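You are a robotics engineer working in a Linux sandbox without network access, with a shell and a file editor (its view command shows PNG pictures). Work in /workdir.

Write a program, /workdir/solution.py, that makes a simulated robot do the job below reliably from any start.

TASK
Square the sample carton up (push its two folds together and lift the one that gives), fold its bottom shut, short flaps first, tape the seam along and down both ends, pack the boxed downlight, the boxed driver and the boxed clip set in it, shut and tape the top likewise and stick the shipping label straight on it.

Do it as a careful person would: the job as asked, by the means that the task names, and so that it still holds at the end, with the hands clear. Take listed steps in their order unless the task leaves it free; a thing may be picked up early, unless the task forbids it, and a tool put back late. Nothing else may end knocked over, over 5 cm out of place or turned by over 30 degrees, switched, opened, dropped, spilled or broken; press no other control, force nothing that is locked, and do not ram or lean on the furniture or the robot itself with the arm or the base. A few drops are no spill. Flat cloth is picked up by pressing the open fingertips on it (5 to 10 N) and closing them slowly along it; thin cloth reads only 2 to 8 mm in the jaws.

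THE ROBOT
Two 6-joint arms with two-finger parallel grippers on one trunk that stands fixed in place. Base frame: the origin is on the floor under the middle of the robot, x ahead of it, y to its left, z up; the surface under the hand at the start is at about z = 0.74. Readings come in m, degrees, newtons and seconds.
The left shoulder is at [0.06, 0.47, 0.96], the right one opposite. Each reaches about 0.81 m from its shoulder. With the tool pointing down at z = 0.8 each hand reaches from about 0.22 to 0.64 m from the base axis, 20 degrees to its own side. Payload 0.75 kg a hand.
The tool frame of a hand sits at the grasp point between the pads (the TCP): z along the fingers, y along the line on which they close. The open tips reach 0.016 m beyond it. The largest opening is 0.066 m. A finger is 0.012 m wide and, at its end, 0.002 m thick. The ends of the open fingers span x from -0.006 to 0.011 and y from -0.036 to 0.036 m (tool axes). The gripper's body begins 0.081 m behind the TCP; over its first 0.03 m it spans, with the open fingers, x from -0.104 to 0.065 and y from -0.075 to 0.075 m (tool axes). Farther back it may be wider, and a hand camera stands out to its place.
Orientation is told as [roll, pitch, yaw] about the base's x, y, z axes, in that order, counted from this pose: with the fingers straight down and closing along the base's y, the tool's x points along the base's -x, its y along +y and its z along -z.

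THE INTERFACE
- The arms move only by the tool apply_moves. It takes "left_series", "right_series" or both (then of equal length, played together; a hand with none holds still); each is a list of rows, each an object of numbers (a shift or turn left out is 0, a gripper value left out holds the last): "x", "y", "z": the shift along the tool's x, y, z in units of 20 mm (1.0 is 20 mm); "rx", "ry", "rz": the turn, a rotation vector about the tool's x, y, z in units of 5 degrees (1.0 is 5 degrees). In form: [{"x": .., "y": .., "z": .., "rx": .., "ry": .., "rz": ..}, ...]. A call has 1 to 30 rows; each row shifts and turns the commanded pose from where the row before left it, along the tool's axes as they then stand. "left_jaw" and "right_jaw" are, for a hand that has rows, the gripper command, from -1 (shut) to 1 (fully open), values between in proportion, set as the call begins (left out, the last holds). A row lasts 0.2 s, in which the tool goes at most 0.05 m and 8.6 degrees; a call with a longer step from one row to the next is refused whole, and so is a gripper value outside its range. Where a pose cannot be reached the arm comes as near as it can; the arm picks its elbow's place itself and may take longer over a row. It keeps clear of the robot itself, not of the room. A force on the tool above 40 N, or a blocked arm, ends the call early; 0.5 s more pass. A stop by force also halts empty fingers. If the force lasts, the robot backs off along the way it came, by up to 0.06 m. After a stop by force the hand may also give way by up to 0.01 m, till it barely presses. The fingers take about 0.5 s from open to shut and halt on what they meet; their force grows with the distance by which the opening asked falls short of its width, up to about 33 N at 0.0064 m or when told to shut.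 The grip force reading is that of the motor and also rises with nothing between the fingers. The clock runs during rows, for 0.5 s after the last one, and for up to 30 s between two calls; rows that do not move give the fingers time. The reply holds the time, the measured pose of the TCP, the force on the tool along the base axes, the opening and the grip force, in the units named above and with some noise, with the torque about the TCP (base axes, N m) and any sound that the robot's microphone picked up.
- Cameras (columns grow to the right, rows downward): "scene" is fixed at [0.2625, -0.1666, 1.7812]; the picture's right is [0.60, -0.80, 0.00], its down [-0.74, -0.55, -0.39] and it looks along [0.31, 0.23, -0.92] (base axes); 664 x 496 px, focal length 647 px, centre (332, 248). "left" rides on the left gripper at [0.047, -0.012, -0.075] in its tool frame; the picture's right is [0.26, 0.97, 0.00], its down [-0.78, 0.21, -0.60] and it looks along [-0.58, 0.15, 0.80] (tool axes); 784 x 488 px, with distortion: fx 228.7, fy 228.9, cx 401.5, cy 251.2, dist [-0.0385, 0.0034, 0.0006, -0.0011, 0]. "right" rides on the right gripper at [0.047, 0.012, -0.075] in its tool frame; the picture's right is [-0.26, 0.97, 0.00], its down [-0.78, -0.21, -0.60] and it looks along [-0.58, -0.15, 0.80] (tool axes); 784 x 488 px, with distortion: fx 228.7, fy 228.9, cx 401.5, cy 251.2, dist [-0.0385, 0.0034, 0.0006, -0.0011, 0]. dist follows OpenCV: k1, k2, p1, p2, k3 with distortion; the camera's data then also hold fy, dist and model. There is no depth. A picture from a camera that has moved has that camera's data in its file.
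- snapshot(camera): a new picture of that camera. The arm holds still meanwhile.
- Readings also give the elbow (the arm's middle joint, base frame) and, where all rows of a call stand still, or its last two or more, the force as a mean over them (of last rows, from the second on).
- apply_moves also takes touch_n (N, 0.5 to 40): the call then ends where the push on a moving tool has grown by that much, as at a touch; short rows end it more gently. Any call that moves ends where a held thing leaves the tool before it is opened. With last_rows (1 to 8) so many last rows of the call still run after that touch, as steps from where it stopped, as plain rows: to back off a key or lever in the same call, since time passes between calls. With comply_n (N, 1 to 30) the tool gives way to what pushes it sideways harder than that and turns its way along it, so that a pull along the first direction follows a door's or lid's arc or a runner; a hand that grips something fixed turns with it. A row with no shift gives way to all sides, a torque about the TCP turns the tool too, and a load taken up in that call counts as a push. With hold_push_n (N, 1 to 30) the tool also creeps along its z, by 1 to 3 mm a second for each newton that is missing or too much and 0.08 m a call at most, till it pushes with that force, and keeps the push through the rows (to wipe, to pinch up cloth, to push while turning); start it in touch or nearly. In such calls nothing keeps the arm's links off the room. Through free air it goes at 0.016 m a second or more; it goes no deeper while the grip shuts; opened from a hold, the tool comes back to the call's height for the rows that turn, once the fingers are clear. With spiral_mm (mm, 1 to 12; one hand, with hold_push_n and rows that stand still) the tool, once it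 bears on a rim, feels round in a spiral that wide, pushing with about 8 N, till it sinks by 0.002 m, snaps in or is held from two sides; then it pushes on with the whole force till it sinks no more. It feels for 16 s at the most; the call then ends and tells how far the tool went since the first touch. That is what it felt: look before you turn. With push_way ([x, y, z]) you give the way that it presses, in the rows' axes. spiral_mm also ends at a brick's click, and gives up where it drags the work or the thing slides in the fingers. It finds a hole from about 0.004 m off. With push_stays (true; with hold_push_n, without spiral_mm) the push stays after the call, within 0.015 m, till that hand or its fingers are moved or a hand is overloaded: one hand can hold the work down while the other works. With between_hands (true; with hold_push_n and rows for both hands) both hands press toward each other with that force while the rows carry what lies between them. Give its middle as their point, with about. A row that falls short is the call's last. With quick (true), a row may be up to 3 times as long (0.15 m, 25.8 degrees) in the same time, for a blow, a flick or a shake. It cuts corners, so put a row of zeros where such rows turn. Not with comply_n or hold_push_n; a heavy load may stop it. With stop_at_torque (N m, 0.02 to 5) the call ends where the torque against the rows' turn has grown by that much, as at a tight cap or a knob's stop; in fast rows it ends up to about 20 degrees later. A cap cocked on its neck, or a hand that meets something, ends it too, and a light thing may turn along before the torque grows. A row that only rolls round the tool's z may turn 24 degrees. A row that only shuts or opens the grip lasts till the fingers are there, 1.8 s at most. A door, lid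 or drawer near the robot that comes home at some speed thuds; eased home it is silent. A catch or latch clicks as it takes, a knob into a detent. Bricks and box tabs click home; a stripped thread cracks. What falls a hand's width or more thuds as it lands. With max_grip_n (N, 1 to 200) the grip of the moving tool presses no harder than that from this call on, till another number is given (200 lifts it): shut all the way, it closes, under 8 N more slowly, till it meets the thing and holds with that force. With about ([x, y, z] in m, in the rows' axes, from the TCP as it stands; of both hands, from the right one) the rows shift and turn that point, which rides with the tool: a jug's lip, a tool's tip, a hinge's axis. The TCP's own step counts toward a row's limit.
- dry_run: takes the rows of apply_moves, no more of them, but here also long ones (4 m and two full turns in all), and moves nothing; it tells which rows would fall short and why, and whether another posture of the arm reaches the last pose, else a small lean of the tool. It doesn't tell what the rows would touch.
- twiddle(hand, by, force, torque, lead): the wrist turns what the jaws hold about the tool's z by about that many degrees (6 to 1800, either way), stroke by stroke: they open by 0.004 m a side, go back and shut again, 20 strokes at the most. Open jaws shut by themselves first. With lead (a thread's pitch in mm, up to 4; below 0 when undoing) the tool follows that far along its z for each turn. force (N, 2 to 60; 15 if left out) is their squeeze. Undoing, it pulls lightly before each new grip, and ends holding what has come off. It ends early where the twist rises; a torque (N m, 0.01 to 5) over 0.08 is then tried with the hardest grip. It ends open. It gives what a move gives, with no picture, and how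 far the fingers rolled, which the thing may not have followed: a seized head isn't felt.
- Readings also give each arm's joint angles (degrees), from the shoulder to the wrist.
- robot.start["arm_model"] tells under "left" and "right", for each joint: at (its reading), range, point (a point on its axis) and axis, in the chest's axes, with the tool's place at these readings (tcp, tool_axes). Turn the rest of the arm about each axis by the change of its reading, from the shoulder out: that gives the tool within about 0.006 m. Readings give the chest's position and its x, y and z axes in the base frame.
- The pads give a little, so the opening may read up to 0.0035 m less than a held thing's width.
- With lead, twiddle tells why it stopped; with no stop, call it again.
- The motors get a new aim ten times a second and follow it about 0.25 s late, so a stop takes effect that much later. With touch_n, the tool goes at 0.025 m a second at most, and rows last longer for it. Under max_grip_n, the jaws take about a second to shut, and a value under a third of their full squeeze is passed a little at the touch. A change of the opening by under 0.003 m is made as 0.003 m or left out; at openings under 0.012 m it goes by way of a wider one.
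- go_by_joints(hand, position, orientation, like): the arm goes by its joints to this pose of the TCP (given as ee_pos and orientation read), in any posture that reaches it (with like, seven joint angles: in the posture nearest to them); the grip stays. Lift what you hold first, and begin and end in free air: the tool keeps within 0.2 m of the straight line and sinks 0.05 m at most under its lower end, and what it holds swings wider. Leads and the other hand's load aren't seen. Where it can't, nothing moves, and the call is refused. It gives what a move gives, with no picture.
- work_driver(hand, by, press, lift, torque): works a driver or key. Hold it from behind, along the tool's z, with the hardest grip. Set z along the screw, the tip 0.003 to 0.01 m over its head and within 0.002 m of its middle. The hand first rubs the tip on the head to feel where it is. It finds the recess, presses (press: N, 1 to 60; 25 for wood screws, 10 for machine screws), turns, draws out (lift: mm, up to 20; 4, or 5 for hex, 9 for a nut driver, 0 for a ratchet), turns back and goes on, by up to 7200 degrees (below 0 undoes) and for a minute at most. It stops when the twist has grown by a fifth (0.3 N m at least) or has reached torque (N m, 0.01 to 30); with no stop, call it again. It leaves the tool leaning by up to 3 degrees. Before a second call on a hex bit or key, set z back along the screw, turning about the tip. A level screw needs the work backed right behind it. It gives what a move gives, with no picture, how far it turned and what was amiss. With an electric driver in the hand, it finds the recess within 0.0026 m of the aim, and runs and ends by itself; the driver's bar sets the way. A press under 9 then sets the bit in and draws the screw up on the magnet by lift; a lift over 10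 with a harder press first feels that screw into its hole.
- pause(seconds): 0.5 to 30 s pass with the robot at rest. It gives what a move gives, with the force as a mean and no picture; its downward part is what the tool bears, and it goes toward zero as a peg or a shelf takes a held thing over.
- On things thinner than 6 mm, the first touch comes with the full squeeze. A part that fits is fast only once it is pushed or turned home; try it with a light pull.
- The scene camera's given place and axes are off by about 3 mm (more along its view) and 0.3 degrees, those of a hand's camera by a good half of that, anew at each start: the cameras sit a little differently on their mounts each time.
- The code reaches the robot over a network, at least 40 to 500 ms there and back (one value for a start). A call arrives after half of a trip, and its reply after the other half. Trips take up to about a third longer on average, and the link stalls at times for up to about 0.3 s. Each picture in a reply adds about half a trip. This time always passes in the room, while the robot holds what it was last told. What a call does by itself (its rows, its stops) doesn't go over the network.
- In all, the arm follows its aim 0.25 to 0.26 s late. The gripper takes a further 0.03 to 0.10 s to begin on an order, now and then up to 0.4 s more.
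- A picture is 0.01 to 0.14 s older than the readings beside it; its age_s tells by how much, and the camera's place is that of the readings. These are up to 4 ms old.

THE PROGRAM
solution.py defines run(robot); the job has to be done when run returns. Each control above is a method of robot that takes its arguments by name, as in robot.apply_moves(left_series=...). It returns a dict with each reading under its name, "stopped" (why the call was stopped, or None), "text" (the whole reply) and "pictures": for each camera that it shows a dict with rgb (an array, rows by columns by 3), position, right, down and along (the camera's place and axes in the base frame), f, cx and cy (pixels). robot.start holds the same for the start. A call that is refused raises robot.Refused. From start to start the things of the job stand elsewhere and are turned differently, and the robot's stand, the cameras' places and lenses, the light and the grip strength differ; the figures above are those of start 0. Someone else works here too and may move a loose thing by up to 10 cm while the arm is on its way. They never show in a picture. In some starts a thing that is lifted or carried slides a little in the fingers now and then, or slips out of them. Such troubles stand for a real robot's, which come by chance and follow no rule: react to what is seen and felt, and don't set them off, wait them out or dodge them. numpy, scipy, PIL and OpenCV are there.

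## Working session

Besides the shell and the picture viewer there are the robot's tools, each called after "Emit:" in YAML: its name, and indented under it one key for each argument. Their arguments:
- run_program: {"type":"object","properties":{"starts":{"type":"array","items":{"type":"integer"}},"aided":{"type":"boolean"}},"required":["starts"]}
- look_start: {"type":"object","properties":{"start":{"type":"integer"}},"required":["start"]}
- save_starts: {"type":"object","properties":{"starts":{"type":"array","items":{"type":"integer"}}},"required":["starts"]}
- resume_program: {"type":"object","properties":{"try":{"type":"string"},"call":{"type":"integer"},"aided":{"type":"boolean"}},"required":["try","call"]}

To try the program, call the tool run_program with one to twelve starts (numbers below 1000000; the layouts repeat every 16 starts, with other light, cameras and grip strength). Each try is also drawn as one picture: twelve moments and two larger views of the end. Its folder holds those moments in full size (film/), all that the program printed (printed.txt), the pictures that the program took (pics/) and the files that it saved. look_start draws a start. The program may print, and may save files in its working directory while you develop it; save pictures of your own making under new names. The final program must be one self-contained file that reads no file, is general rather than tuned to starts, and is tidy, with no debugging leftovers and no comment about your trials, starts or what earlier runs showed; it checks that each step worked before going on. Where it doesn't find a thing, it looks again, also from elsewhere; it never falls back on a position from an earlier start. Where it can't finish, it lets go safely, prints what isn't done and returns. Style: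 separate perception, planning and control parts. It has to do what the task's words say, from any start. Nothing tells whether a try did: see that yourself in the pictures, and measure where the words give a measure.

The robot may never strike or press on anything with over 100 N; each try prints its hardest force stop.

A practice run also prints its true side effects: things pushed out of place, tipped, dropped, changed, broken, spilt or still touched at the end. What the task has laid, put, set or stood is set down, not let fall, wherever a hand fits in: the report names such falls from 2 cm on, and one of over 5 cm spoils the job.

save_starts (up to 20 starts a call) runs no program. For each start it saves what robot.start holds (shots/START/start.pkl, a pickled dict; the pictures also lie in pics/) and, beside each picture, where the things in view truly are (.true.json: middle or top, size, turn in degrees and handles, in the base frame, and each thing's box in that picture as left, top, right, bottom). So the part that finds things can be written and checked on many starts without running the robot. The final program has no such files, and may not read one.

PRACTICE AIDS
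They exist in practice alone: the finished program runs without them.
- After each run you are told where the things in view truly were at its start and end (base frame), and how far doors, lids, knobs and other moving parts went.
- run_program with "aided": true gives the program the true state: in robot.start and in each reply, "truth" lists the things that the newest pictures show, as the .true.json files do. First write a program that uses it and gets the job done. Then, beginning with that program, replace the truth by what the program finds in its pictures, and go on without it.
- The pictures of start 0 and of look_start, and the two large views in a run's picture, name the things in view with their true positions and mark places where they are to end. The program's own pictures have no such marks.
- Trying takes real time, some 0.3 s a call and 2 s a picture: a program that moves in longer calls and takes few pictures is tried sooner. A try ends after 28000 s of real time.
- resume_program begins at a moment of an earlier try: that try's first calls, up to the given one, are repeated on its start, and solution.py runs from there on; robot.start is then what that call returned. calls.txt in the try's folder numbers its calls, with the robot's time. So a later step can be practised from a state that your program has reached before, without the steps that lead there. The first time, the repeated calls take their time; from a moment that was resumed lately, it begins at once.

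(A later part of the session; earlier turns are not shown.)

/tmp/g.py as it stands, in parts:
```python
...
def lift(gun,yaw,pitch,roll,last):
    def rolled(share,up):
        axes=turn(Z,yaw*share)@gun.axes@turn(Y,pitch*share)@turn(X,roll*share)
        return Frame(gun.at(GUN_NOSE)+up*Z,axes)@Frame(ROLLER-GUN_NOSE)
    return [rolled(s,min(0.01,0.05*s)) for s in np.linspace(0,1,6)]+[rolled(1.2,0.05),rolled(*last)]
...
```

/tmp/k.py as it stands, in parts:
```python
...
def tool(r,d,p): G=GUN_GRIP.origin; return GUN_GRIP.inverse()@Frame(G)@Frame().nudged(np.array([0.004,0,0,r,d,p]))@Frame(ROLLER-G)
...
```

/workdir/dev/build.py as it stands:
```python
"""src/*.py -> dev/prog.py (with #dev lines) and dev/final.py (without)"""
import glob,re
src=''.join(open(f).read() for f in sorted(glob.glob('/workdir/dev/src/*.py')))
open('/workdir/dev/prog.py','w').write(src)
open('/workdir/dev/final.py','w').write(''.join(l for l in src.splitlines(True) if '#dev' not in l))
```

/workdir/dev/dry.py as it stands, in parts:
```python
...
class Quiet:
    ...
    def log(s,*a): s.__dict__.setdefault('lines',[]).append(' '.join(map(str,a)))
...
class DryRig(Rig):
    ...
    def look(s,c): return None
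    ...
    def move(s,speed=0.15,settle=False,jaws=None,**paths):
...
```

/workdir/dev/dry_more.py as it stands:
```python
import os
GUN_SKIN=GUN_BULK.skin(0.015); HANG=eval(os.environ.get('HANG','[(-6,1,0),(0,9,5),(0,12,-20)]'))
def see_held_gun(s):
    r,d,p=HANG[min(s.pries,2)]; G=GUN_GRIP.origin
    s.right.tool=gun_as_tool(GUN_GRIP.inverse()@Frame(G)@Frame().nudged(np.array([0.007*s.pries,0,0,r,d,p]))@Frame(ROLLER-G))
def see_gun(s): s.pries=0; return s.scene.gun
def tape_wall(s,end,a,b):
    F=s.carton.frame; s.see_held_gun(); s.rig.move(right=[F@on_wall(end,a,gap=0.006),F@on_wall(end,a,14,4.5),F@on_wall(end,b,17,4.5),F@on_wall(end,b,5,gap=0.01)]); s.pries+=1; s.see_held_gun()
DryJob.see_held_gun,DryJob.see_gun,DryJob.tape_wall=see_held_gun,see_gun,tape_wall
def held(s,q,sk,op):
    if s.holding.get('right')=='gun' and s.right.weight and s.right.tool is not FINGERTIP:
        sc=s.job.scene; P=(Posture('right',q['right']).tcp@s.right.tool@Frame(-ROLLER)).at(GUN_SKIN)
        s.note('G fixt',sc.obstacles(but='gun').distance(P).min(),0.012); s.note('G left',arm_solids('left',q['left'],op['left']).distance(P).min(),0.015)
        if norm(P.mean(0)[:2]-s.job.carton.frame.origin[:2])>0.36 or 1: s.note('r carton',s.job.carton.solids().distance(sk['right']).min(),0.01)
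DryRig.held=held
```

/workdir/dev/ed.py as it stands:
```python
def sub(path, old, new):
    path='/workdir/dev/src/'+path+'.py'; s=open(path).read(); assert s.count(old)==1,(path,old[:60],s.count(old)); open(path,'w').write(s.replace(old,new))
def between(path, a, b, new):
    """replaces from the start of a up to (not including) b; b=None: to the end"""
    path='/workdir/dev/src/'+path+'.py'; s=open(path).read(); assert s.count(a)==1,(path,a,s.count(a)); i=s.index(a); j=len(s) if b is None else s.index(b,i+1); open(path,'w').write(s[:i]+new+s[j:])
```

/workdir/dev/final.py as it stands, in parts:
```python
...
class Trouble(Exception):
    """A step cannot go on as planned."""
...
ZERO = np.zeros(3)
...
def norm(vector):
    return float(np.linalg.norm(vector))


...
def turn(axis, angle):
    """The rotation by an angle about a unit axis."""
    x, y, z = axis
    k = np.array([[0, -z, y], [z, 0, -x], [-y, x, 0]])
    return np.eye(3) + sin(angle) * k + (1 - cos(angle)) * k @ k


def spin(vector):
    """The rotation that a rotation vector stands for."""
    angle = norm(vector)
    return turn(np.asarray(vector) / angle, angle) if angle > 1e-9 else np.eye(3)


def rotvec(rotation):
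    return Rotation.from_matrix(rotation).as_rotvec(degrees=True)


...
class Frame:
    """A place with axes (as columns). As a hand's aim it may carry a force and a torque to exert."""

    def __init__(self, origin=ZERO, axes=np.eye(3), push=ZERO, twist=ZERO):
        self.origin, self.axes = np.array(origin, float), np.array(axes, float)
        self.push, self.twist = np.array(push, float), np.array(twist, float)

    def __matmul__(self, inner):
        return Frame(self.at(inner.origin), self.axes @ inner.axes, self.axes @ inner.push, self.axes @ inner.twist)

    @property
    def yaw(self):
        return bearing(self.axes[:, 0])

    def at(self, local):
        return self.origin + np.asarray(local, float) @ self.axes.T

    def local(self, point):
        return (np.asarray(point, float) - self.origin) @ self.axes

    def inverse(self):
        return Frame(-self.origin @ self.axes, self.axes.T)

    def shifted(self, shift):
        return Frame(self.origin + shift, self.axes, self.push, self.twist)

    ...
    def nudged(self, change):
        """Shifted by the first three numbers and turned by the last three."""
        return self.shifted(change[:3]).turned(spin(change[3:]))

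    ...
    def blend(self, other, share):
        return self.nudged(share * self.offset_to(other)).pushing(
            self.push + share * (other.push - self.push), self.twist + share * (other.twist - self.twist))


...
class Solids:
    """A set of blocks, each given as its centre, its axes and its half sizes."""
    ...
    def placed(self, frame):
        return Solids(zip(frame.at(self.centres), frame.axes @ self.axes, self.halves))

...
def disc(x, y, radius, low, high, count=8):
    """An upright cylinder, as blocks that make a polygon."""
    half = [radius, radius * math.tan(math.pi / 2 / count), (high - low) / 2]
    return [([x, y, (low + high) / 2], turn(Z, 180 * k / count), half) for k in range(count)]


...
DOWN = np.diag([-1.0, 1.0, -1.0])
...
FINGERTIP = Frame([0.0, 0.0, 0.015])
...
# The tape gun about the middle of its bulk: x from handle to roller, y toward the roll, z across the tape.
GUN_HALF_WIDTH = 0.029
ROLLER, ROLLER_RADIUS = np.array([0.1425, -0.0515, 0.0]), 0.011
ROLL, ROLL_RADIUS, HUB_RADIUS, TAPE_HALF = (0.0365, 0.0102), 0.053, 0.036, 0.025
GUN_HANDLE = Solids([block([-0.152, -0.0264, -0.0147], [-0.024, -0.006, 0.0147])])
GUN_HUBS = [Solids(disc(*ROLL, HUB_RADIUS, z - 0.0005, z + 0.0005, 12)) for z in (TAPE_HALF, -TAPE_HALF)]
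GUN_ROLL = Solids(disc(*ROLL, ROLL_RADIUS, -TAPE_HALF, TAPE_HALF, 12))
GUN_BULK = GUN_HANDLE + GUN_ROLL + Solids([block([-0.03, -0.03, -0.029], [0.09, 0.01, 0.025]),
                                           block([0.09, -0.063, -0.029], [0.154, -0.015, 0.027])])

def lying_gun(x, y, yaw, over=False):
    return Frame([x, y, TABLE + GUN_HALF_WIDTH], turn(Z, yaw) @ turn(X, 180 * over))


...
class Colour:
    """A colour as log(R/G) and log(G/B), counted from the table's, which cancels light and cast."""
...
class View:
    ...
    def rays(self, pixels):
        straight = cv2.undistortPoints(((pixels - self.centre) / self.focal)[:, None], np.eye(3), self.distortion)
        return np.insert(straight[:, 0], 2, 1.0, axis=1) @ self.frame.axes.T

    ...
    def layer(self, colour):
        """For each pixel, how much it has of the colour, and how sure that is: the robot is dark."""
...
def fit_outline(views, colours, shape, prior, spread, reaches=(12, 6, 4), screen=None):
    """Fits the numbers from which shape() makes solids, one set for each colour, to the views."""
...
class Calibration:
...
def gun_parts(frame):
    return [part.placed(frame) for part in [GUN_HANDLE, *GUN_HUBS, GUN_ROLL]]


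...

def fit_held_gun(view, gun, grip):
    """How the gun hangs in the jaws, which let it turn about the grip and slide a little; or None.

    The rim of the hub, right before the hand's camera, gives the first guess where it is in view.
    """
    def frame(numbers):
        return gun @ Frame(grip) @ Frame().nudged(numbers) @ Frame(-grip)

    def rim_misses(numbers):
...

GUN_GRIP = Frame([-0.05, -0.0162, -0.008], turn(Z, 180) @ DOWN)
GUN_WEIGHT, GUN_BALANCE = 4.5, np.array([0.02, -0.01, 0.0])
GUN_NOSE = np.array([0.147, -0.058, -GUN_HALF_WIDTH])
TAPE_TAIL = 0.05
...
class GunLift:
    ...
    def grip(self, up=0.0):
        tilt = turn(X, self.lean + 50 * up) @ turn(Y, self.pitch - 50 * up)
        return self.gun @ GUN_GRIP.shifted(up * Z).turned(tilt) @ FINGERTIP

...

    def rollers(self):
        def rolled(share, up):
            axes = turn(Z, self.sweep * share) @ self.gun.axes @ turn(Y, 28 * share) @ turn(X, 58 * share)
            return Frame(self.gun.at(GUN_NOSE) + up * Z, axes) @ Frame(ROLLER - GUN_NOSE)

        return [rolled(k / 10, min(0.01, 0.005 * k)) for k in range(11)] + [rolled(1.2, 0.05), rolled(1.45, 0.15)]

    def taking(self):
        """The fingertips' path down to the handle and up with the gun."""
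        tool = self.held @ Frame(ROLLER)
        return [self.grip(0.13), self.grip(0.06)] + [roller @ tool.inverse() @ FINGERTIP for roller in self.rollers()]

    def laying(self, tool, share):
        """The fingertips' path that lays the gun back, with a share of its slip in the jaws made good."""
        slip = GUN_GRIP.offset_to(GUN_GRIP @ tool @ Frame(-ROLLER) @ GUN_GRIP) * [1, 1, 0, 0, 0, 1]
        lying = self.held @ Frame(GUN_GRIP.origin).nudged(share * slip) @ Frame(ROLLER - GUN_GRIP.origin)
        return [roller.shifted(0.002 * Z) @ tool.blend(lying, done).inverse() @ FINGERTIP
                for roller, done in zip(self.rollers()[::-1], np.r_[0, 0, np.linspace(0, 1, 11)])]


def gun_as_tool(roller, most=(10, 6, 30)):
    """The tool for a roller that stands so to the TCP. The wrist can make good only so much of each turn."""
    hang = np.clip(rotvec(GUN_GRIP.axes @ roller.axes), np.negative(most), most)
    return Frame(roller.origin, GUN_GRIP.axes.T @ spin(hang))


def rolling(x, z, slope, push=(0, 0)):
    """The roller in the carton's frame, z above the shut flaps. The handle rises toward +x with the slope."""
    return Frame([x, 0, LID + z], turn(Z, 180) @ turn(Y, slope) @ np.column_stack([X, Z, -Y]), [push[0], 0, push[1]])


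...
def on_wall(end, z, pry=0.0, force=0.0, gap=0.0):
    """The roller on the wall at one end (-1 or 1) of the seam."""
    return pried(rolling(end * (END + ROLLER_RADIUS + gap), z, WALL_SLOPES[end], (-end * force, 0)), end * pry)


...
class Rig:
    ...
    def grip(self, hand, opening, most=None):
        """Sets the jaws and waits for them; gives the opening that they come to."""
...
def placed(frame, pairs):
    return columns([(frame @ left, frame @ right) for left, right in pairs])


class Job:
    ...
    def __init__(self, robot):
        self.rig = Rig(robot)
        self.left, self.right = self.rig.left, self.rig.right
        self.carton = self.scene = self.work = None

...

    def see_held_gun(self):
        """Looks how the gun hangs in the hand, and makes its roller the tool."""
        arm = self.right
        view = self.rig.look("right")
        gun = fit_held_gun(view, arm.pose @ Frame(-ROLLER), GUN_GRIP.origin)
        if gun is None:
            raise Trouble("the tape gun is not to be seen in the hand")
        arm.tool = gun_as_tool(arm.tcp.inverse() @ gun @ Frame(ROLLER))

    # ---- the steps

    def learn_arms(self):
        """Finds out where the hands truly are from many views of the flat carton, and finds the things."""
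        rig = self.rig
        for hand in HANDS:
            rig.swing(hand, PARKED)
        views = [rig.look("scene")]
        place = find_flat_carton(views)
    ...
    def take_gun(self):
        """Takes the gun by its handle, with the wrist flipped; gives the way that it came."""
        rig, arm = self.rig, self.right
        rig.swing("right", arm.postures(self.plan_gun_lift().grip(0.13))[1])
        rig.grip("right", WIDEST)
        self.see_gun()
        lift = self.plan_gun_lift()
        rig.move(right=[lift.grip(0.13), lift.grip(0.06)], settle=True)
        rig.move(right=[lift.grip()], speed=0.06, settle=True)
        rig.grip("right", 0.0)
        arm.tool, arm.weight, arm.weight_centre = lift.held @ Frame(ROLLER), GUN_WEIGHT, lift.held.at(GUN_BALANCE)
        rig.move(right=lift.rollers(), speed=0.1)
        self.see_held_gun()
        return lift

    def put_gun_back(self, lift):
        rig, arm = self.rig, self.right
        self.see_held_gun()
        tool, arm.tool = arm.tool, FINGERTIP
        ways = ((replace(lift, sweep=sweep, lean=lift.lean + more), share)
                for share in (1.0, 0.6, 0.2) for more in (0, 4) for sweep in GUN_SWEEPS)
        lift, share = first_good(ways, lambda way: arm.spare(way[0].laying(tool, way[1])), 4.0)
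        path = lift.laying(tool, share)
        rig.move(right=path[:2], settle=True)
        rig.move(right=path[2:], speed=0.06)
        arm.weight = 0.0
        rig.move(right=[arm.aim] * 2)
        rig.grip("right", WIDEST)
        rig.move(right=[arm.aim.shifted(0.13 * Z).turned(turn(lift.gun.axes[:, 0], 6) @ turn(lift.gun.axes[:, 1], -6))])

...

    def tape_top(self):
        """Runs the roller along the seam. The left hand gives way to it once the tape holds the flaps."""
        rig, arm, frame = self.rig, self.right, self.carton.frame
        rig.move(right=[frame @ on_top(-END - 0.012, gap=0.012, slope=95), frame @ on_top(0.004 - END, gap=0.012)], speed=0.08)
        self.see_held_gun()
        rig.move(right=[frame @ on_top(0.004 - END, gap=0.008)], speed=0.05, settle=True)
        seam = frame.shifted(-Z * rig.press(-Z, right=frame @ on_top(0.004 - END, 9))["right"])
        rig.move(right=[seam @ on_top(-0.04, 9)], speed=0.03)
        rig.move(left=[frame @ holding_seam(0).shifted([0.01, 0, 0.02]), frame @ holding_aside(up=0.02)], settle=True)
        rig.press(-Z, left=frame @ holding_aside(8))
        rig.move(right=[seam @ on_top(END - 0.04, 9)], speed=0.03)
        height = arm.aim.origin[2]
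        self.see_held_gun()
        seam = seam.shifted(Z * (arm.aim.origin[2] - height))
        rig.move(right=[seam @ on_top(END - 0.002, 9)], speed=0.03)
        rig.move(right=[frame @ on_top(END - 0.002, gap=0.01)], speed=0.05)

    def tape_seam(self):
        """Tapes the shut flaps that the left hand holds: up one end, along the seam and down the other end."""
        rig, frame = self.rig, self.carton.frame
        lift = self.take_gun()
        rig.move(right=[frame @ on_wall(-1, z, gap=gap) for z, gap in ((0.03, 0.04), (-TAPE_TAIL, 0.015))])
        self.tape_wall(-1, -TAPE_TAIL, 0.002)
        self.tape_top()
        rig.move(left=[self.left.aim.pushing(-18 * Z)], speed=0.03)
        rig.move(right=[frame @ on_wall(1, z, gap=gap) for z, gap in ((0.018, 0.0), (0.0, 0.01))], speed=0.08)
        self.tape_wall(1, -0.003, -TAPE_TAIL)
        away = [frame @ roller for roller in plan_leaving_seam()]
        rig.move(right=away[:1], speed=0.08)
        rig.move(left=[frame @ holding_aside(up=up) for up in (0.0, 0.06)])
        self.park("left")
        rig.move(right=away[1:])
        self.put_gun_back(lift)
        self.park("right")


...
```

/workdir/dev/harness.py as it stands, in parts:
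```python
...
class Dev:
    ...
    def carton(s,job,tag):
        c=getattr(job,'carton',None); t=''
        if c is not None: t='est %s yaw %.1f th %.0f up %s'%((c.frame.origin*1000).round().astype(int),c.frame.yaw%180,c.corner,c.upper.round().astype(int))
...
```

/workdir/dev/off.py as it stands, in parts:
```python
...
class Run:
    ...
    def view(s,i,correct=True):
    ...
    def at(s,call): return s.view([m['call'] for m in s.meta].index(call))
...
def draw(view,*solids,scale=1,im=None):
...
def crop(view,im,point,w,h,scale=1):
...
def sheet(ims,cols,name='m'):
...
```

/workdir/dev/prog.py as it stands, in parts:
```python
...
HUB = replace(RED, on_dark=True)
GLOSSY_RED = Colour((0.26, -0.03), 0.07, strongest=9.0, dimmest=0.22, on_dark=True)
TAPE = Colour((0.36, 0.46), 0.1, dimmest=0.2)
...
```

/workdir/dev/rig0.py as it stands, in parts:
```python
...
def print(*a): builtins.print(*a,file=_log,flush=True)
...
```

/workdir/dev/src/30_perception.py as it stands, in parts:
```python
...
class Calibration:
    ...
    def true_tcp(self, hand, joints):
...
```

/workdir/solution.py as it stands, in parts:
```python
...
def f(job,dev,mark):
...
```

View /workdir/pics/m.png

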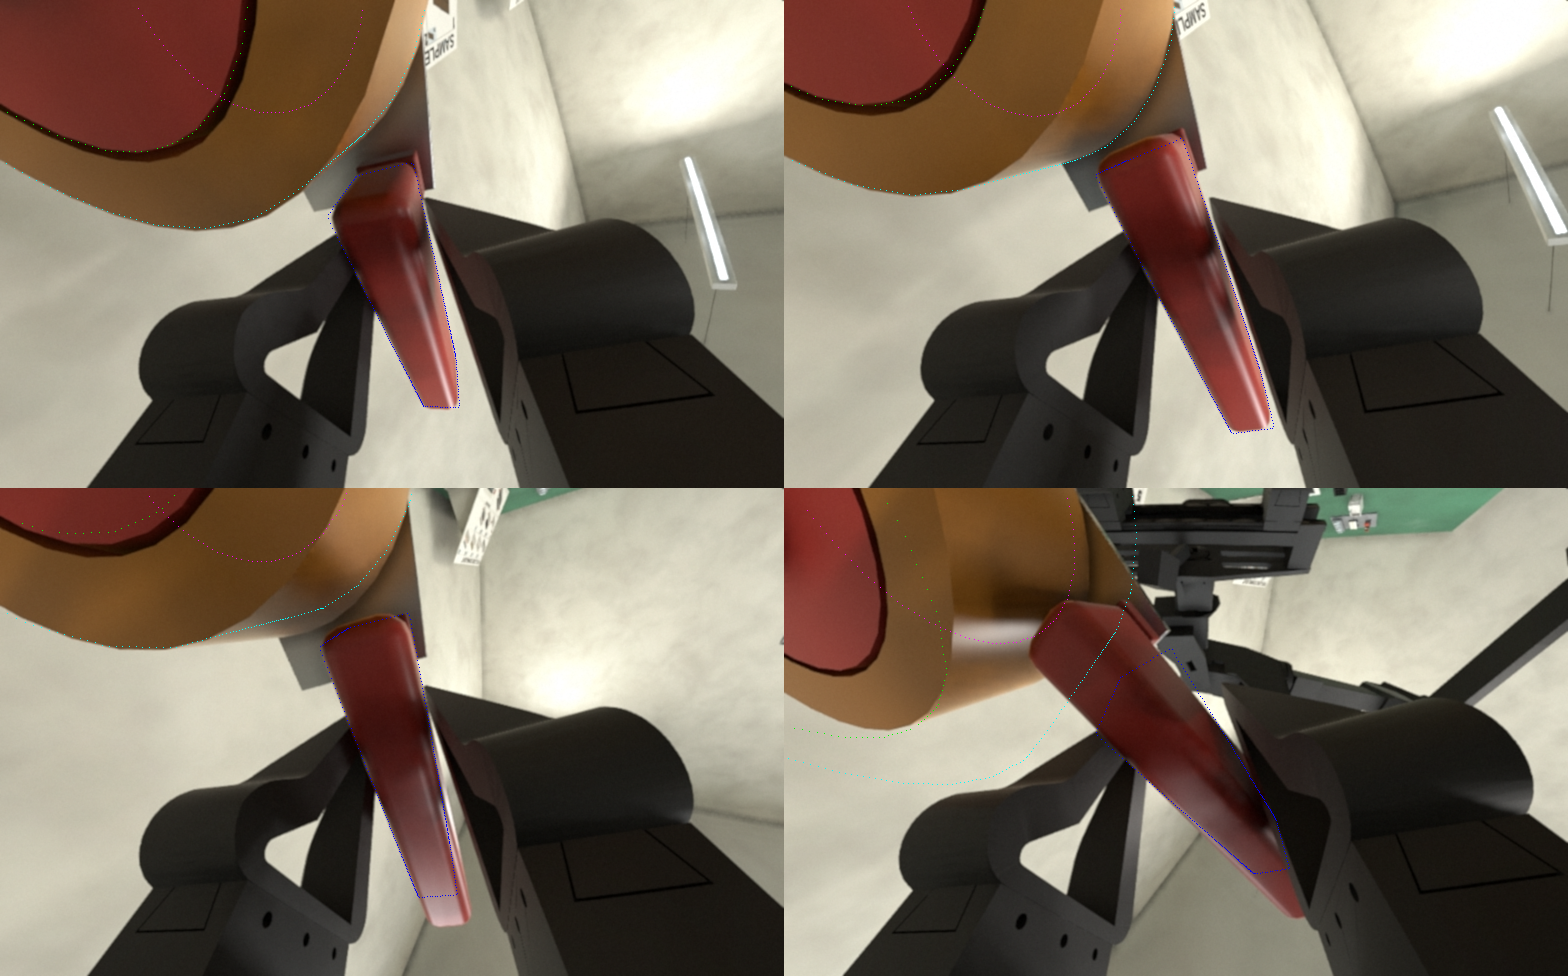

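```bash
cd /workdir && sed -n 1,135p dev/src/30_perception.py | grep -v '^$' | sed -n 4,125p; cat > /tmp/v2.py <<'EOF'
from off import *
r=Run('068'); ims=[]
for c in (259,293,302):
    v=r.at(c); G=r.cal.true_tcp('right',v.arms['right'][0])
    ims.append(crop(v,cv2.resize(v.rgb.astype('u1'),None,fx=2,fy=2,interpolation=cv2.INTER_CUBIC),G.origin-0.08*Z,440,440,2))
sheet(ims,3)
EOF
./py /tmp/v2.py
```

```text
@dataclass(frozen=True)
class Colour:
    """A colour as log(R/G) and log(G/B), counted from the table's, which cancels light and cast."""
    chroma: tuple
    stray: float
    strongest: float = 3.5
    dimmest: float = 0.28
    on_dark: bool = False
    stickers: bool = False
CARD = Colour((0.16, 0.19), 0.06)
WHITE = Colour((-0.033, -0.072), 0.045, strongest=2.8, dimmest=0.45)
PAPER = Colour((-0.045, -0.10), 0.05, strongest=2.0, dimmest=0.8, on_dark=True)
BLUE = Colour((-0.42, -0.5), 0.14, dimmest=0.15, stickers=True)
YELLOW = Colour((0.12, 1.05), 0.17, stickers=True)
RED = Colour((0.7, -0.03), 0.13, dimmest=0.2)
HUB = replace(RED, on_dark=True)
GLOSSY_RED = Colour((0.26, -0.03), 0.07, strongest=9.0, dimmest=0.22, on_dark=True)
TAPE = Colour((0.36, 0.46), 0.1, dimmest=0.2)
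# The top view of the table, on which pictures are laid out.
CELL = 0.004
PLAN_X, PLAN_Y = np.arange(0.12, 0.88, CELL), np.arange(-0.66, 0.58, CELL)
GRID = np.dstack(np.meshgrid(PLAN_X, PLAN_Y, indexing="ij"))
class View:
    """One picture, with its colours, the place of its camera, and each arm's joints and opening."""
    def __init__(self, camera, picture, arms):
        self.camera, self.arms = camera, arms
        axes = Rotation.from_matrix(np.column_stack([picture[k] for k in ("right", "down", "along")])).as_matrix()
        self.given = self.frame = Frame(picture["position"], axes)
        self.focal = np.array([picture["f"], picture.get("fy", picture["f"])])
        self.centre = np.array([picture["cx"], picture["cy"]]) - 0.5
        self.distortion = np.array(picture.get("dist", [0.0] * 5), float)
        soft = cv2.GaussianBlur(np.asarray(picture["rgb"], np.float32)[..., :3], (0, 0), 0.7) + 4
        self.light, self.chroma = soft.mean(2), -np.diff(np.log(soft), axis=2)
        self.tint, self.level, self.bias = np.zeros(2), 160.0, 0.0
        self.clear = np.ones(self.light.shape, np.uint8)
        self.rgb = np.asarray(picture["rgb"])[..., :3]  #dev
    def project(self, points, frame=None):
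        p = (frame or self.frame).local(np.atleast_2d(points))
        x, y = (p[:, :2] / np.maximum(p[:, 2:], 0.4 * np.linalg.norm(p, axis=1)[:, None])).T
        k1, k2, p1, p2, k3 = self.distortion
        r = x * x + y * y
        s = 1 + r * (k1 + r * (k2 + r * k3))
        bent = [x * s + 2 * p1 * x * y + p2 * (r + 2 * x * x), y * s + p1 * (r + 2 * y * y) + 2 * p2 * x * y]
        return np.column_stack(bent) * self.focal + self.centre
    def rays(self, pixels):
        straight = cv2.undistortPoints(((pixels - self.centre) / self.focal)[:, None], np.eye(3), self.distortion)
        return np.insert(straight[:, 0], 2, 1.0, axis=1) @ self.frame.axes.T
    def sees(self, points, border=3):
        p, at = self.frame.local(np.atleast_2d(points)), self.project(points)
        inside = (at > border) & (at < np.array(self.light.shape[::-1]) - 1 - border)
        return (p[:, 2] > 0.42 * np.linalg.norm(p, axis=1)) & inside.all(1)
    def hide(self, solids):
        """Marks the pixels that these solids cover as telling nothing."""
        self.clear[:] = 1
        for part in solids.blocks():
            skin = Solids([part]).skin(0.03)
            ahead = self.frame.local(skin)[:, 2] > 0.003
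            if ahead.sum() >= 3:
                cv2.fillConvexPoly(self.clear, cv2.convexHull(self.project(skin[ahead]).astype(np.int32)), 0)
    def shows(self, point):
        return bool(self.sees(point)[0] and self.clear[tuple(self.project(point)[0, ::-1].astype(int))])
    def plan(self, image, height):
        """The image laid out on the table's top view at a height; zero where it shows nothing."""
        points = np.insert(GRID, 2, height, axis=2).reshape(-1, 3)
        at = np.where(self.sees(points)[:, None], self.project(points), -9).astype(np.float32)
        return cv2.remap(image.astype(np.float32), at.reshape(len(PLAN_X), -1, 2), None, cv2.INTER_LINEAR)
    def guess_tint(self):
        """The table's colour, found as the one that stands beside the carton's in the picture."""
        light, chroma = self.plan(self.light, TABLE), self.plan(self.chroma, TABLE)
        chroma = chroma[light > 70]
        bins = np.arange(-0.205, 0.6, 0.01)
        counts = cv2.GaussianBlur(np.histogram2d(*chroma.T, bins=[bins, bins])[0], (0, 0), 1.5)
        da, db = (round(c / 0.01) for c in CARD.chroma)
        both = counts[:-da, :-db] * counts[da:, db:]
        tint = bins[list(np.unravel_index(both.argmax(), both.shape))] + 0.005
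        card = chroma[(np.abs(chroma - tint - CARD.chroma) < 0.05).all(1)]
        return np.median(card, 0) - CARD.chroma if len(card) > 300 else np.full(2, np.nan)
    def set_tint(self, tint):
        self.tint = tint
        table = self.light[self.bare_table()]
        if len(table) > 2000:
            self.level = float(np.percentile(table, 60))
    def bare_table(self):
        return (np.abs(self.chroma - self.tint) < [0.045, 0.055]).all(2) & (self.light > 75)
    def layer(self, colour):
        """For each pixel, how much it has of the colour, and how sure that is: the robot is dark."""
        a, b = np.moveaxis(self.chroma - self.tint.astype(np.float32), 2, 0)
        ca, cb = colour.chroma
        size = math.hypot(ca, cb)
        along, across = (ca * a + cb * b) / size ** 2, (cb * a - ca * b) / size
        light = self.light / self.level
        share = (np.clip(along, 0, 1) * np.clip(2 - np.abs(across) / colour.stray / (0.7 + 0.3 * np.abs(along)), 0, 1)
                 * np.clip(2 * (colour.strongest - along) + 1, 0, 1) * np.clip((light - colour.dimmest) / 0.1 + 1, 0, 1))
        if colour.stickers:
            around = cv2.morphologyEx((share > 0.6).astype(np.uint8), cv2.MORPH_CLOSE, np.ones((3, 3), np.uint8))
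            outlines = cv2.findContours(around, cv2.RETR_EXTERNAL, cv2.CHAIN_APPROX_SIMPLE)[0]
            around = cv2.drawContours(around, [cv2.convexHull(outline) for outline in outlines], -1, 1, -1)
            share = np.maximum(share, cv2.erode(around, np.ones((3, 3), np.uint8)))
        sure = np.maximum(np.clip((light - max(colour.dimmest, 0.42)) / 0.1 + 0.5, 0, 1), share > 0.8)
        return share, self.clear * (np.ones_like(sure) if colour.on_dark else sure)
class Edges:
    """Where a colour really ends in a view, near samples of the outline that some solids would have."""
    FLANK = 4
    def __init__(self, view, layer, solids, reach, screen=None):
        eye, focal = view.frame.origin, view.focal[0]
        which, local, outward = solids.outline(eye, 6 / focal, 1.5 / focal)
        rays = solids.points(which, local) - eye
        keep = view.sees(eye + rays)
        if screen is not None:
            keep &= screen.hits(eye, rays) > 0.995
```

View /workdir/pics/m.png

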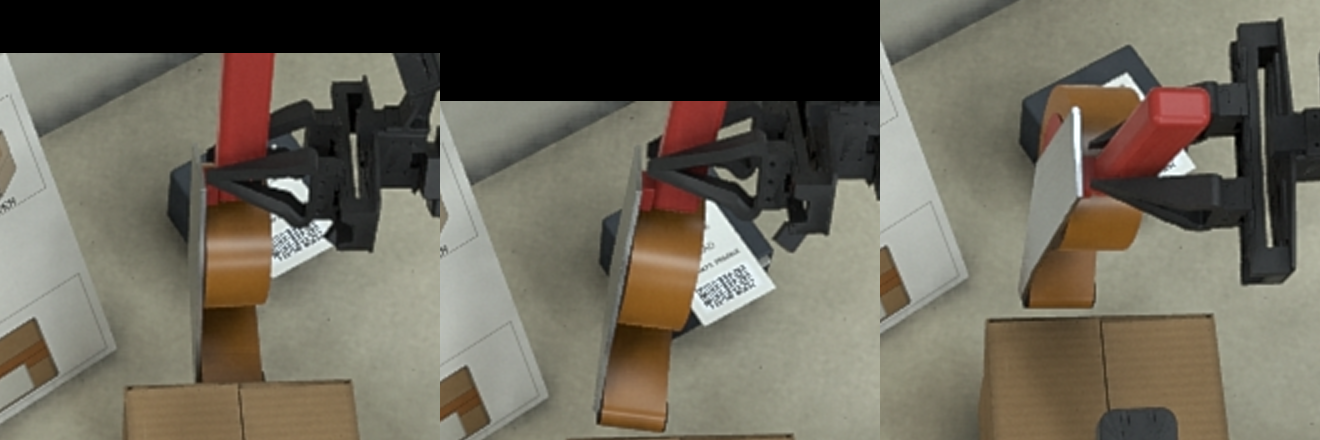

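```bash
cd /workdir && cat > /tmp/v2.py <<'EOF'
from off import *
r=Run('068'); ims=[]
np.set_printoptions(precision=2)
v=r.at(296); v.clear[:]=1
for name,(x,y) in dict(end=(445,420),end2=(440,400),mid=(420,350),bg=(490,440),bg2=(400,460),roll=(290,135),roll2=(330,115),roll3=(380,60),plate=(310,175),plate2=(410,90),hub=(100,20),ring=(120,60),side=(120,110)).items(): print(name,v.chroma[y,x]-v.tint,(v.light[y,x]/v.level).round(2))
ims=[np.dstack([v.layer(c)[0]*255 for c in (GLOSSY_RED,TAPE,HUB)]).astype('u1')]
sheet(ims,1)
EOF
./py /tmp/v2.py
```

```text
end [ 0.12 -0.16] 0.89
end2 [ 0.2  -0.14] 0.77
mid [ 0.42 -0.13] 0.46
bg [-0.01 -0.03] 0.71
bg2 [-0.02 -0.04] 0.84
roll [0.12 0.02] 0.44
roll2 [0.28 0.19] 0.33
roll3 [0.29 0.3 ] 0.64
plate [-0.01 -0.06] 0.58
plate2 [0.18 0.11] 0.45
hub [0.87 0.03] 0.35
ring [0.77 0.9 ] 0.11
side [0.35 0.55] 0.45
```

View /workdir/pics/m.png

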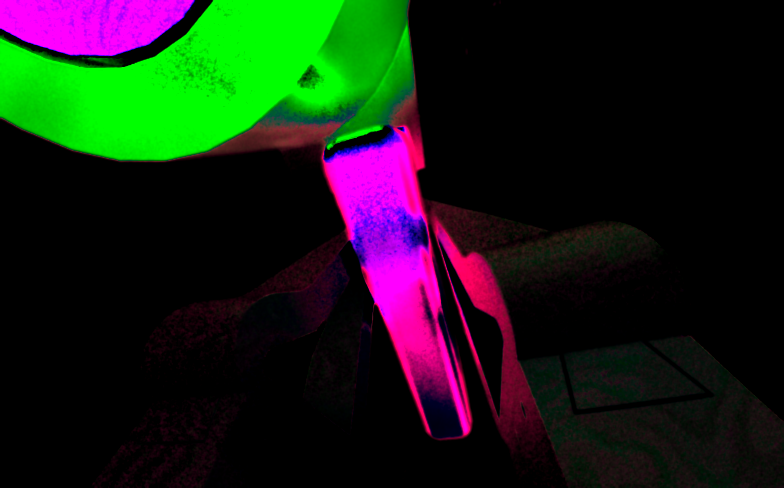

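```bash
cd /workdir && grep -n 'GLOSSY_RED\|gun_parts\|GUN_HUBS' dev/src/*.py | cut -c1-160; sed -n '/^def find_gun/,/^def find_label/p' dev/src/30_perception.py; sed -n '/^class Solids/,$p' dev/src/10_geometry.py | grep -n 'def \|"""'
```

```text
dev/src/20_shapes.py:181:GUN_HUBS = [Solids(disc(*ROLL, HUB_RADIUS, z - 0.0005, z + 0.0005, 12)) for z in (TAPE_HALF, -TAPE_HALF)]
dev/src/30_perception.py:25:GLOSSY_RED = Colour((0.26, -0.03), 0.07, strongest=9.0, dimmest=0.22, on_dark=True)
dev/src/30_perception.py:419:def gun_parts(frame):
dev/src/30_perception.py:420:    return [part.placed(frame) for part in [GUN_HANDLE, *GUN_HUBS, GUN_ROLL]]
dev/src/30_perception.py:425:    shapes = [lambda v, over=over: gun_parts(lying_gun(*v, over)) for over in (False, True)]
dev/src/30_perception.py:493:        return fit_outline([view], [GLOSSY_RED, HUB, HUB, TAPE], lambda numbers: gun_parts(frame(numbers)),
def find_gun(views, near=None):
    """The frame of the tape gun where it lies on the table, on either side, or None."""
    shapes = [lambda v, over=over: gun_parts(lying_gun(*v, over)) for over in (False, True)]
    found = locate(views, GUN_COLOURS, shapes, TABLE + 0.045, np.arange(-180, 180, 8), near)
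    return found and lying_gun(*found[1], found[0])


def find_label(views):
2:    """A set of blocks, each given as its centre, its axes and its half sizes."""
4:    def __init__(self, blocks):
7:    def __add__(self, other):
10:    def blocks(self):
13:    def placed(self, frame):
16:    def points(self, which, local):
17:        """Points given by a block's number and by coordinates from -1 to 1 within it."""
20:    def skin(self, spacing=0.02):
21:        """Points spread over the blocks' faces."""
28:    def distance(self, points):
29:        """How far each point is from the nearest block; below zero inside one."""
33:    def hits(self, eye, rays):
34:        """How far each ray from the eye goes till it meets a block; infinite where it meets none."""
42:    def outline(self, eye, spacing, gap):
43:        """Samples of the outline seen from the eye, as arguments for points(), and the way out at each.
46:        """
67:def block(low, high):
72:def disc(x, y, radius, low, high, count=8):
73:    """An upright cylinder, as blocks that make a polygon."""
```

```bash
cd /workdir && cat > /tmp/e.py <<'EOF'
from ed import *
sub('30_perception','GLOSSY_RED = Colour((0.26, -0.03), 0.07, strongest=9.0, dimmest=0.22, on_dark=True)','GLOSSY_RED = Colour((0.15, -0.12), 0.3, strongest=9.0, dimmest=0.22, on_dark=True)')
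sub('20_shapes','GUN_BULK =','''GUN_TAPE = GUN_ROLL + Solids(disc(*ROLLER[:2], ROLLER_RADIUS, -TAPE_HALF, TAPE_HALF, 4) + [
    ([0.114, -0.0002, 0.0], turn(Z, -50.2), [0.0576, 0.0003, TAPE_HALF])])
GUN_BULK =''')
between('30_perception','def fit_held_gun(',None,'''def fit_held_gun(close, afar, ideal, hang):
    """How the gun hangs in the jaws, from the hand's view and the scene's, and from how it last hung.

    The jaws let it slide a little and turn about the grip. The rim of the hub gives another first guess.
    """
    def parts(numbers):
        gun = ideal @ hanging(numbers)
        return [part.placed(gun) for part in (GUN_HANDLE, *GUN_HUBS, GUN_TAPE)]

    def rim_misses(numbers):
        gun = ideal @ hanging(numbers)
        eye, ways = gun.local(close.frame.origin), close.rays(rim) @ gun.axes
        spots = eye + ways * (math.copysign(TAPE_HALF, eye[2]) - eye[2]) / ways[:, 2:]
        return np.r_[(np.hypot(*(spots[:, :2] - ROLL).T) - HUB_RADIUS) / 0.001, (numbers - hang) / spread]

    def refined(guess, reaches):
        return fit_outline([close, afar], [GLOSSY_RED, HUB, HUB, TAPE], parts, guess, spread, reaches)

    close.clear[:] = 1
    spread = np.array([0.005, 0.001, 0.003, 4, 6, 5])
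    blobs = cv2.findContours((close.layer(HUB)[0] > 0.5).astype(np.uint8), cv2.RETR_EXTERNAL, cv2.CHAIN_APPROX_NONE)[0]
    rim = max((blob[:, 0] for blob in blobs if blob[:, 0, 1].min() < 3), key=len, default=np.zeros((0, 2)))
    rim = rim[rim.min(1) > 3][::6]
    guesses = [hang] + [least_squares(rim_misses, hang, x_scale=spread, loss="soft_l1").x] * (len(rim) > 15)
    fits = [refined(guess, (30, 16, 8, 7)) for guess in guesses]
    if max(fit.share for fit in fits) < 0.62:
        fits += [refined(np.array([out, 0, -0.002, 0, droop, pry]), (30, 16, 8, 7))
                 for (out, droop), pry in itertools.product(((0.0, 0), (0.012, 12)), (-20, -12, -4, 4, 12))]
    fit = refined(max(fits, key=lambda fit: fit.merit).numbers, (12, 8, 7))
    DEV.guesses = [np.r_[f.numbers, f.matched] for f in sorted(fits, key=lambda f: -f.merit)[:3]]  #dev
    return fit
''')
sub('20_shapes','def lying_gun(','''def hanging(slip):
    """The gun against where it would be if ideally held, after a shift and a turn about the grip."""
    return Frame(GUN_GRIP.origin).nudged(slip) @ Frame(-GUN_GRIP.origin)


def lying_gun(''')
sub('47_plan_tape','GUN_GRIP = Frame([-0.05, -0.0162, -0.008], turn(Z, 180) @ DOWN)\n','')
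sub('20_shapes','GUN_HALF_WIDTH = 0.029\n','GUN_HALF_WIDTH = 0.029\nGUN_GRIP = Frame([-0.05, -0.0162, -0.008], turn(Z, 180) @ DOWN)\n')
EOF
./py /tmp/e.py && python3 dev/build.py && cat > /tmp/v.py <<'EOF'
from off import *
class D: pass
prog.DEV=D(); ims=[]
for run in sys.argv[1:]:
  r=Run(run); M=r.meta; hang=np.array([0,0,0,-7.,0,0])
  for i,m in enumerate(M[:-1]):
    if m['camera']!='right' or m['arms']['right'][1]>0.04: continue
    j=min((k for k in range(len(M)) if M[k]['camera']=='scene'),key=lambda k:norm(M[k]['arms']['right'][0]-m['arms']['right'][0]))
    v,s=r.view(i),r.view(j); same=norm(M[j]['arms']['right'][0]-m['arms']['right'][0])<0.3
    if not same: s.clear[:]=0
    G=r.cal.true_tcp('right',v.arms['right'][0])@GUN_GRIP.inverse()
    t0=time.time(); f=fit_held_gun(v,s,G,hang); hang=f.numbers; g=G@hanging(hang); e=''
    if same:
        t={t['name']:t for t in M[j]['truth']}['red tape gun']; c=np.array(t['centre']); e=((g.origin-c)*1000,(g.at([-0.094,-0.017,0])-t['handles'][0])*1000)
    print(run,v.call,hang*[1e3,1e3,1e3,1,1,1],f.matched,f.expected,len(prog.DEV.guesses),'%.1fs'%(time.time()-t0),*e)
    if same: ims+=[draw(v,*gun_parts(g))[:,:560],crop(s,draw(s,GUN_HANDLE.placed(g),GUN_TAPE.placed(g),scale=2),g.origin,400,488,2)]
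sheet(ims[-4:],4)
EOF
./py /tmp/v.py 066 067 068
```

```text
066 265 [ 1.6  0.3 -1.  -6.3 13.4 -0.3] 149 200 2 0.6s
066 270 [ 1.8  0.3 -0.8 -6.5 13.2 -0.3] 167 244 2 0.7s [ 7.2  0.7 -0.2] [7.  0.5 0.2]
066 274 [ 2.8 -0.1 -1.  -4.2 17.8  3.9] 163 249 2 0.6s [7.4 0.7 0.2] [ 6.8  0.7 -0.3]
066 278 [ 4.6 -1.2  0.2 -6.5 18.   9.7] 156 264 3 3.1s [5.6 0.7 0.2] [5.7 1.1 1.1]
066 282 [ 5.9  0.8 -2.2 -4.4 17.5 13.2] 123 256 3 3.0s [ 6.2  0.5 -1.1] [ 9.3  2.7 -0.4]
066 286 [ 5.8  1.1 -2.6 -3.8 16.7 13.3] 128 261 3 2.5s [ 5.5  0.3 -1.3] [10.2  3.3 -0.9]
066 290 [ 5.7  1.4 -3.1 -4.  16.9 13.5] 127 270 3 2.4s [ 5.9  0.7 -0.9] [10.5  3.6 -1.5]
066 294 [ 5.7  1.7 -3.4 -3.9 17.2 13.7] 128 268 3 2.7s [ 6.7  1.  -2.2] [10.7  3.4 -1.8]
066 298 [ 7.8 -0.6 -1.1 -4.3 20.4  7.4] 120 272 3 3.2s [ 6.9  1.1 -0.3] [7.3 1.8 0. ]
066 302 [ 7.3 -0.1 -1.2 -3.8 20.8  7.2] 109 192 3 3.0s
066 308 [ 7.8  0.1 -1.3 -3.8 20.9  7.1] 131 242 3 3.0s [ 7.4  0.8 -0.6] [ 6.9  1.7 -0.3]
066 312 [ 8.6 -0.6 -1.2 -4.6 22.1  9.5] 150 243 2 0.6s [ 6.9  1.4 -0.2] [ 6.3  1.7 -0.3]
066 316 [ 9.1  1.1 -2.6 -3.6 21.7 14.3] 122 251 3 2.9s [ 7.5  1.1 -0.2] [ 8.5  2.6 -0.2]
066 320 [ 9.2  2.  -1.7 -5.  21.4 18.7] 116 261 3 3.0s [ 8.1  1.2 -0.6] [7.1 1.  0.9]
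066 324 [ 9.3  1.6 -1.2 -4.6 20.5 18.5] 117 258 3 3.0s [ 7.3  1.2 -0. ] [7.1 1.3 0.2]
066 328 [ 9.5  1.7 -1.3 -4.8 20.4 18.6] 120 257 3 3.0s [ 7.2  0.6 -0.4] [ 7.6  1.2 -0.3]
066 332 [ 9.4  1.8 -1.4 -5.2 20.3 18.8] 118 278 3 3.0s [ 7.1  1.1 -0.7] [7.8 1.6 0.3]
066 336 [12.5 -0.4 -1.8 -5.7 23.6  8.9] 150 266 3 2.8s [6.8 0.3 0.3] [7.4 1.1 0.9]
067 251 [ 0.1  0.8 -1.2 -6.5  1.1 -0.4] 125 205 3 2.2s
067 254 [ 1.3  0.2 -1.4 -6.4  0.9 -0.2] 151 190 2 0.6s
067 280 [ 7.9 -0.4 -0.7 -1.   8.4  5.2] 161 247 2 0.6s [6.8 0.2 0.1] [6.7 1.3 0.2]
067 313 [ 7.6 -0.9 -0.1  0.7  8.6 -4.1] 126 195 2 0.7s
068 251 [-1.1  0.7 -1.4 -6.7  0.5 -0.4] 132 203 2 0.7s
068 254 [ 0.1  0.2 -1.7 -6.6  0.3 -0.2] 160 194 2 0.8s
068 292 [ 8.8 -0.2 -1.6 -0.9  8.3  5.5] 153 243 3 3.5s [6.4 1.4 0.6] [7.5 1.  0.8]
068 296 [ 9.6 -0.5 -1.7  0.  10.6  0.8] 121 186 2 0.7s
```

```bash
cd /workdir && cat > /tmp/e.py <<'EOF'
from ed import *
sub('30_perception','if max(fit.share for fit in fits) < 0.62:','if max(fit.share for fit in fits) < 0.55:')
between('60_job','    def see_held_gun(self):','    # ---- the steps','''    def see_held_gun(self):
        """Looks how the gun hangs in the hand, and makes its roller the tool."""
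        arm = self.right
        fit = fit_held_gun(self.rig.look("right"), self.rig.look("scene"), arm.tcp @ GUN_GRIP.inverse(), self.hang)
        DEV.log("   in hand", fit.numbers * [1e3, 1e3, 1e3, 1, 1, 1], fit.matched, fit.expected)  #dev
        if fit.share < 0.33:
            raise Trouble("the tape gun is not to be seen in the hand")
        self.hang, arm.tool = fit.numbers, gun_as_tool(fit.numbers)

''')
between('47_plan_tape','    @property\n    def held(self)','    def rollers(','''    @property
    def hang(self):
        """How the gun hangs in the hand as it is gripped."""
        return np.r_[ZERO, rotvec((turn(X, self.lean) @ turn(Y, self.pitch)).T)]

''')
between('47_plan_tape','    def taking(self):','def rolling(','''    def taking(self):
        """The fingertips' path down to the handle and up with the gun."""
        fingers = gun_as_tool(self.hang, 90).inverse() @ FINGERTIP
        return [self.grip(0.13), self.grip(0.06)] + [roller @ fingers for roller in self.rollers()]

    def laying(self, hang, share):
        """The fingertips' path that lays the gun back, with a share of its slip in the jaws made good."""
        held, lying = gun_as_tool(hang), gun_as_tool(self.hang + share * hang * [1, 0, 0, 0, 0, 1], 90)
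        return [roller.shifted(0.002 * Z) @ held.blend(lying, done).inverse() @ FINGERTIP
                for roller, done in zip(self.rollers()[::-1], np.r_[0, 0, np.linspace(0, 1, 11)])]


def gun_as_tool(hang, most=(10, 9, 30)):
    """The roller as the hand's tool. The wrist can make good only so much of each turn of the gun in the jaws."""
    roller = GUN_GRIP.inverse() @ hanging(hang) @ Frame(ROLLER)
    return Frame(roller.origin, GUN_GRIP.axes.T @ spin(np.clip(hang[3:], np.negative(most), most)))


''')
sub('60_job','''        arm.tool, arm.weight, arm.weight_centre = lift.held @ Frame(ROLLER), GUN_WEIGHT, lift.held.at(GUN_BALANCE)
''','''        self.hang, arm.tool = lift.hang, gun_as_tool(lift.hang, 90)
        arm.weight, arm.weight_centre = GUN_WEIGHT, GUN_GRIP.local(GUN_BALANCE)
''')
sub('60_job','tool, arm.tool = arm.tool, FINGERTIP','arm.tool = FINGERTIP')
sub('60_job','way[0].laying(tool, way[1])','way[0].laying(self.hang, way[1])')
sub('60_job','lift.laying(tool, share)','lift.laying(self.hang, share)')
sub('60_job','self.carton = self.scene = self.work = None','self.carton = self.scene = self.work = self.hang = None')
between('60_job','    def tape_wall(','    def tape_top(','''    def start_tape(self, end, z, most):
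        """Presses the roller on an end wall ever harder till the tape takes; gives the pry needed, or None."""
        rig, frame = self.rig, self.carton.frame
        self.see_held_gun()
        rig.move(right=[frame @ on_wall(end, z, gap=0.008)], speed=0.05, settle=True)
        DEV.gun(self, "ready")  #dev
        for pry in range(0, most + 1, 3):
            rig.heard.clear()
            rig.move(right=[frame @ on_wall(end, z, pry, 4.5)], speed=0.03)
            DEV.gun(self, "pry %d" % pry)  #dev
            if any("rip" in sound for sound in rig.heard):
                return pry
        rig.move(right=[frame @ on_wall(end, z, gap=0.012)], speed=0.05)
        return None

    def tape_wall(self, end, start, stop):
        """Runs the tape along an end wall."""
        rig, frame = self.rig, self.carton.frame
        for most in (18, 21, 24):
            pry = self.start_tape(end, start, most)
            if pry is not None:
                break
        else:
            raise Trouble("the tape does not take")
        rig.move(right=[frame @ on_wall(end, z, pry + more, 4.5) for z, more in ((start, 2), (stop, 3))], speed=0.02)
        DEV.gun(self, "along")  #dev
        rig.move(right=[frame @ on_wall(end, stop, pry / 3, gap=0.01)], speed=0.05)
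        self.see_held_gun()
        DEV.gun(self, "eased")  #dev

    def seat_gun(self):
        """The first pry shifts the handle in the jaws; this has it done before the tape is aimed."""
        if self.start_tape(-1, -TAPE_TAIL, 9) is not None:
            self.rig.move(right=[self.carton.frame @ on_wall(-1, -TAPE_TAIL, gap=0.012)], speed=0.05)

''')
sub('60_job','        self.tape_wall(-1, -TAPE_TAIL, 0.002)\n','        self.seat_gun()\n        self.tape_wall(-1, -TAPE_TAIL, -0.002)\n')
EOF
./py /tmp/e.py && python3 dev/build.py && sed -i 's/^    s.right.tool=gun_as_tool.*/    s.hang=np.array([0.007*s.pries,0,0,r,d,p]); s.right.tool=gun_as_tool(s.hang)/; s/^DryJob.see_held_gun,/DryJob.seat_gun=lambda s:None\nDryJob.see_held_gun,/' dev/dry_more.py && ./py dev/dry.py 0,7,11 tape_seam
```

```text
0 work [418. -40.] l:dow l:dri l:cli 440s/9s 
    tape_seam: G left 10 (tape_top:2106), r sing 6 (tape_top:2116)
7 work [385. -40.] l:dow l:dri l:cli 439s/9s 
    tape_seam: G left 10 (tape_top:2106)
11 work [385. -40.] l:cli 405s/7s 
    tape_seam: G left 10 (tape_top:2106)
```

Emit:
resume_program:
  try: "064_start11"
  call: 237
  aided: true

```text
start 11: the program ran to its end; ended at 703 s after 111 calls; force stops 0; side effects: order left is still touched; order back bottom is still touched; order gun is still touched; picture: runs/069_start11/film.png
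truly, at the start (base frame, m): sample carton middle [0.378, 0.009, 0.742], turned -102.0 degrees; boxed downlight middle [0.495, 0.324, 0.761], turned -60.0 degrees; sample carton inside top [0.334, 0.018, 0.828], turned -102.0 degrees; boxed driver middle [0.305, 0.422, 0.756], turned 6.0 degrees; boxed clip set middle [0.321, 0.292, 0.755], turned -37.0 degrees; shipping label middle [0.66, -0.255, 0.815], turned -91.0 degrees; sample carton back wall middle [0.343, -0.158, 0.752], turned to 178.0 degrees (shut 90.0, open 0.0); sample carton back bottom flap middle [0.251, -0.138, 0.752], turned to 0.0 degrees (shut 90.0, open 0.0); sample carton left wall middle [0.385, 0.043, 0.749], turned to 2.0 degrees (shut 90.0, open 0.0); sample carton back top flap middle [0.434, -0.177, 0.752], turned to 0.0 degrees (shut 90.0, open 0.0); sample carton front bottom flap middle [0.286, 0.028, 0.742], turned to 0.0 degrees (shut 90.0, open 0.0); sample carton left bottom flap middle [0.297, 0.062, 0.749], turned to 0.0 degrees (shut 90.0, open 0.0); sample carton front top flap middle [0.469, -0.011, 0.742], turned to 0.0 degrees (shut 90.0, open 0.0); sample carton left top flap middle [0.473, 0.024, 0.749], turned to 0.0 degrees (shut 90.0, open 0.0); leaflet middle [0.727, 0.136, 0.873], turned -86.0 degrees; red tape gun middle [0.428, -0.428, 0.769], turned -16.0 degrees
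truly, at the end (base frame, m): sample carton middle [0.291, -0.076, 0.876], turned -17.0 degrees; boxed downlight middle [0.495, 0.324, 0.761], turned -60.0 degrees; sample carton inside top [0.316, 0.007, 0.921], turned -17.0 degrees; boxed driver middle [0.305, 0.422, 0.756], turned 6.0 degrees; boxed clip set middle [0.318, 0.339, 0.755], turned 0.0 degrees; shipping label middle [0.66, -0.255, 0.815], turned -91.0 degrees; sample carton right bottom flap middle [0.388, -0.017, 0.92], turned to 93.8 degrees (shut 90.0, open 0.0); sample carton back bottom flap middle [0.323, 0.051, 0.927], turned to 90.4 degrees (shut 90.0, open 0.0); sample carton right wall middle [0.43, -0.028, 0.876], turned to 92.1 degrees (shut 90.0, open 0.0); sample carton back wall middle [0.336, 0.092, 0.876], turned to 87.9 degrees (shut 90.0, open 0.0); red tape gun middle [0.194, 0.068, 1.064], turned -17.0 degrees; sample carton front bottom flap middle [0.304, -0.034, 0.927], turned to 90.3 degrees (shut 90.0, open 0.0); sample carton left bottom flap middle [0.238, 0.033, 0.921], turned to 93.4 degrees (shut 90.0, open 0.0); sample carton right top flap middle [0.43, -0.028, 0.786], turned to 0.0 degrees (shut 90.0, open 0.0); sample carton back top flap middle [0.336, 0.093, 0.783], turned to -1.4 degrees (shut 90.0, open 0.0); sample carton left wall middle [0.197, 0.044, 0.876], turned to 92.1 degrees (shut 90.0, open 0.0)
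truly, parts that move: sample carton back wall turns from 90 (shut) to 0 (open) degrees: 178 at the start, 87.9 to 178 on the way, 87.9 at the end; sample carton back bottom flap turns from 90 (shut) to 0 (open) degrees: 0 at the start, 0 to 90.4 on the way, 90.4 at the end; sample carton left wall turns from 90 (shut) to 0 (open) degrees: 2 at the start, 2 to 92.1 on the way, 92.1 at the end; sample carton back top flap turns from 90 (shut) to 0 (open) degrees: 0 at the start, -2.3 to 0 on the way, -1.4 at the end; sample carton front bottom flap turns from 90 (shut) to 0 (open) degrees: 0 at the start, 0 to 90.4 on the way, 90.3 at the end; sample carton left bottom flap turns from 90 (shut) to 0 (open) degrees: 0 at the start, 0 to 93.6 on the way, 93.4 at the end; sample carton front top flap turns from 90 (shut) to 0 (open) degrees: 0 at the start, 0 to 1.3 on the way, 1.3 at the end; sample carton left top flap turns from 90 (shut) to 0 (open) degrees: 0 at the start, 0 to 0 on the way, -0 at the end
```

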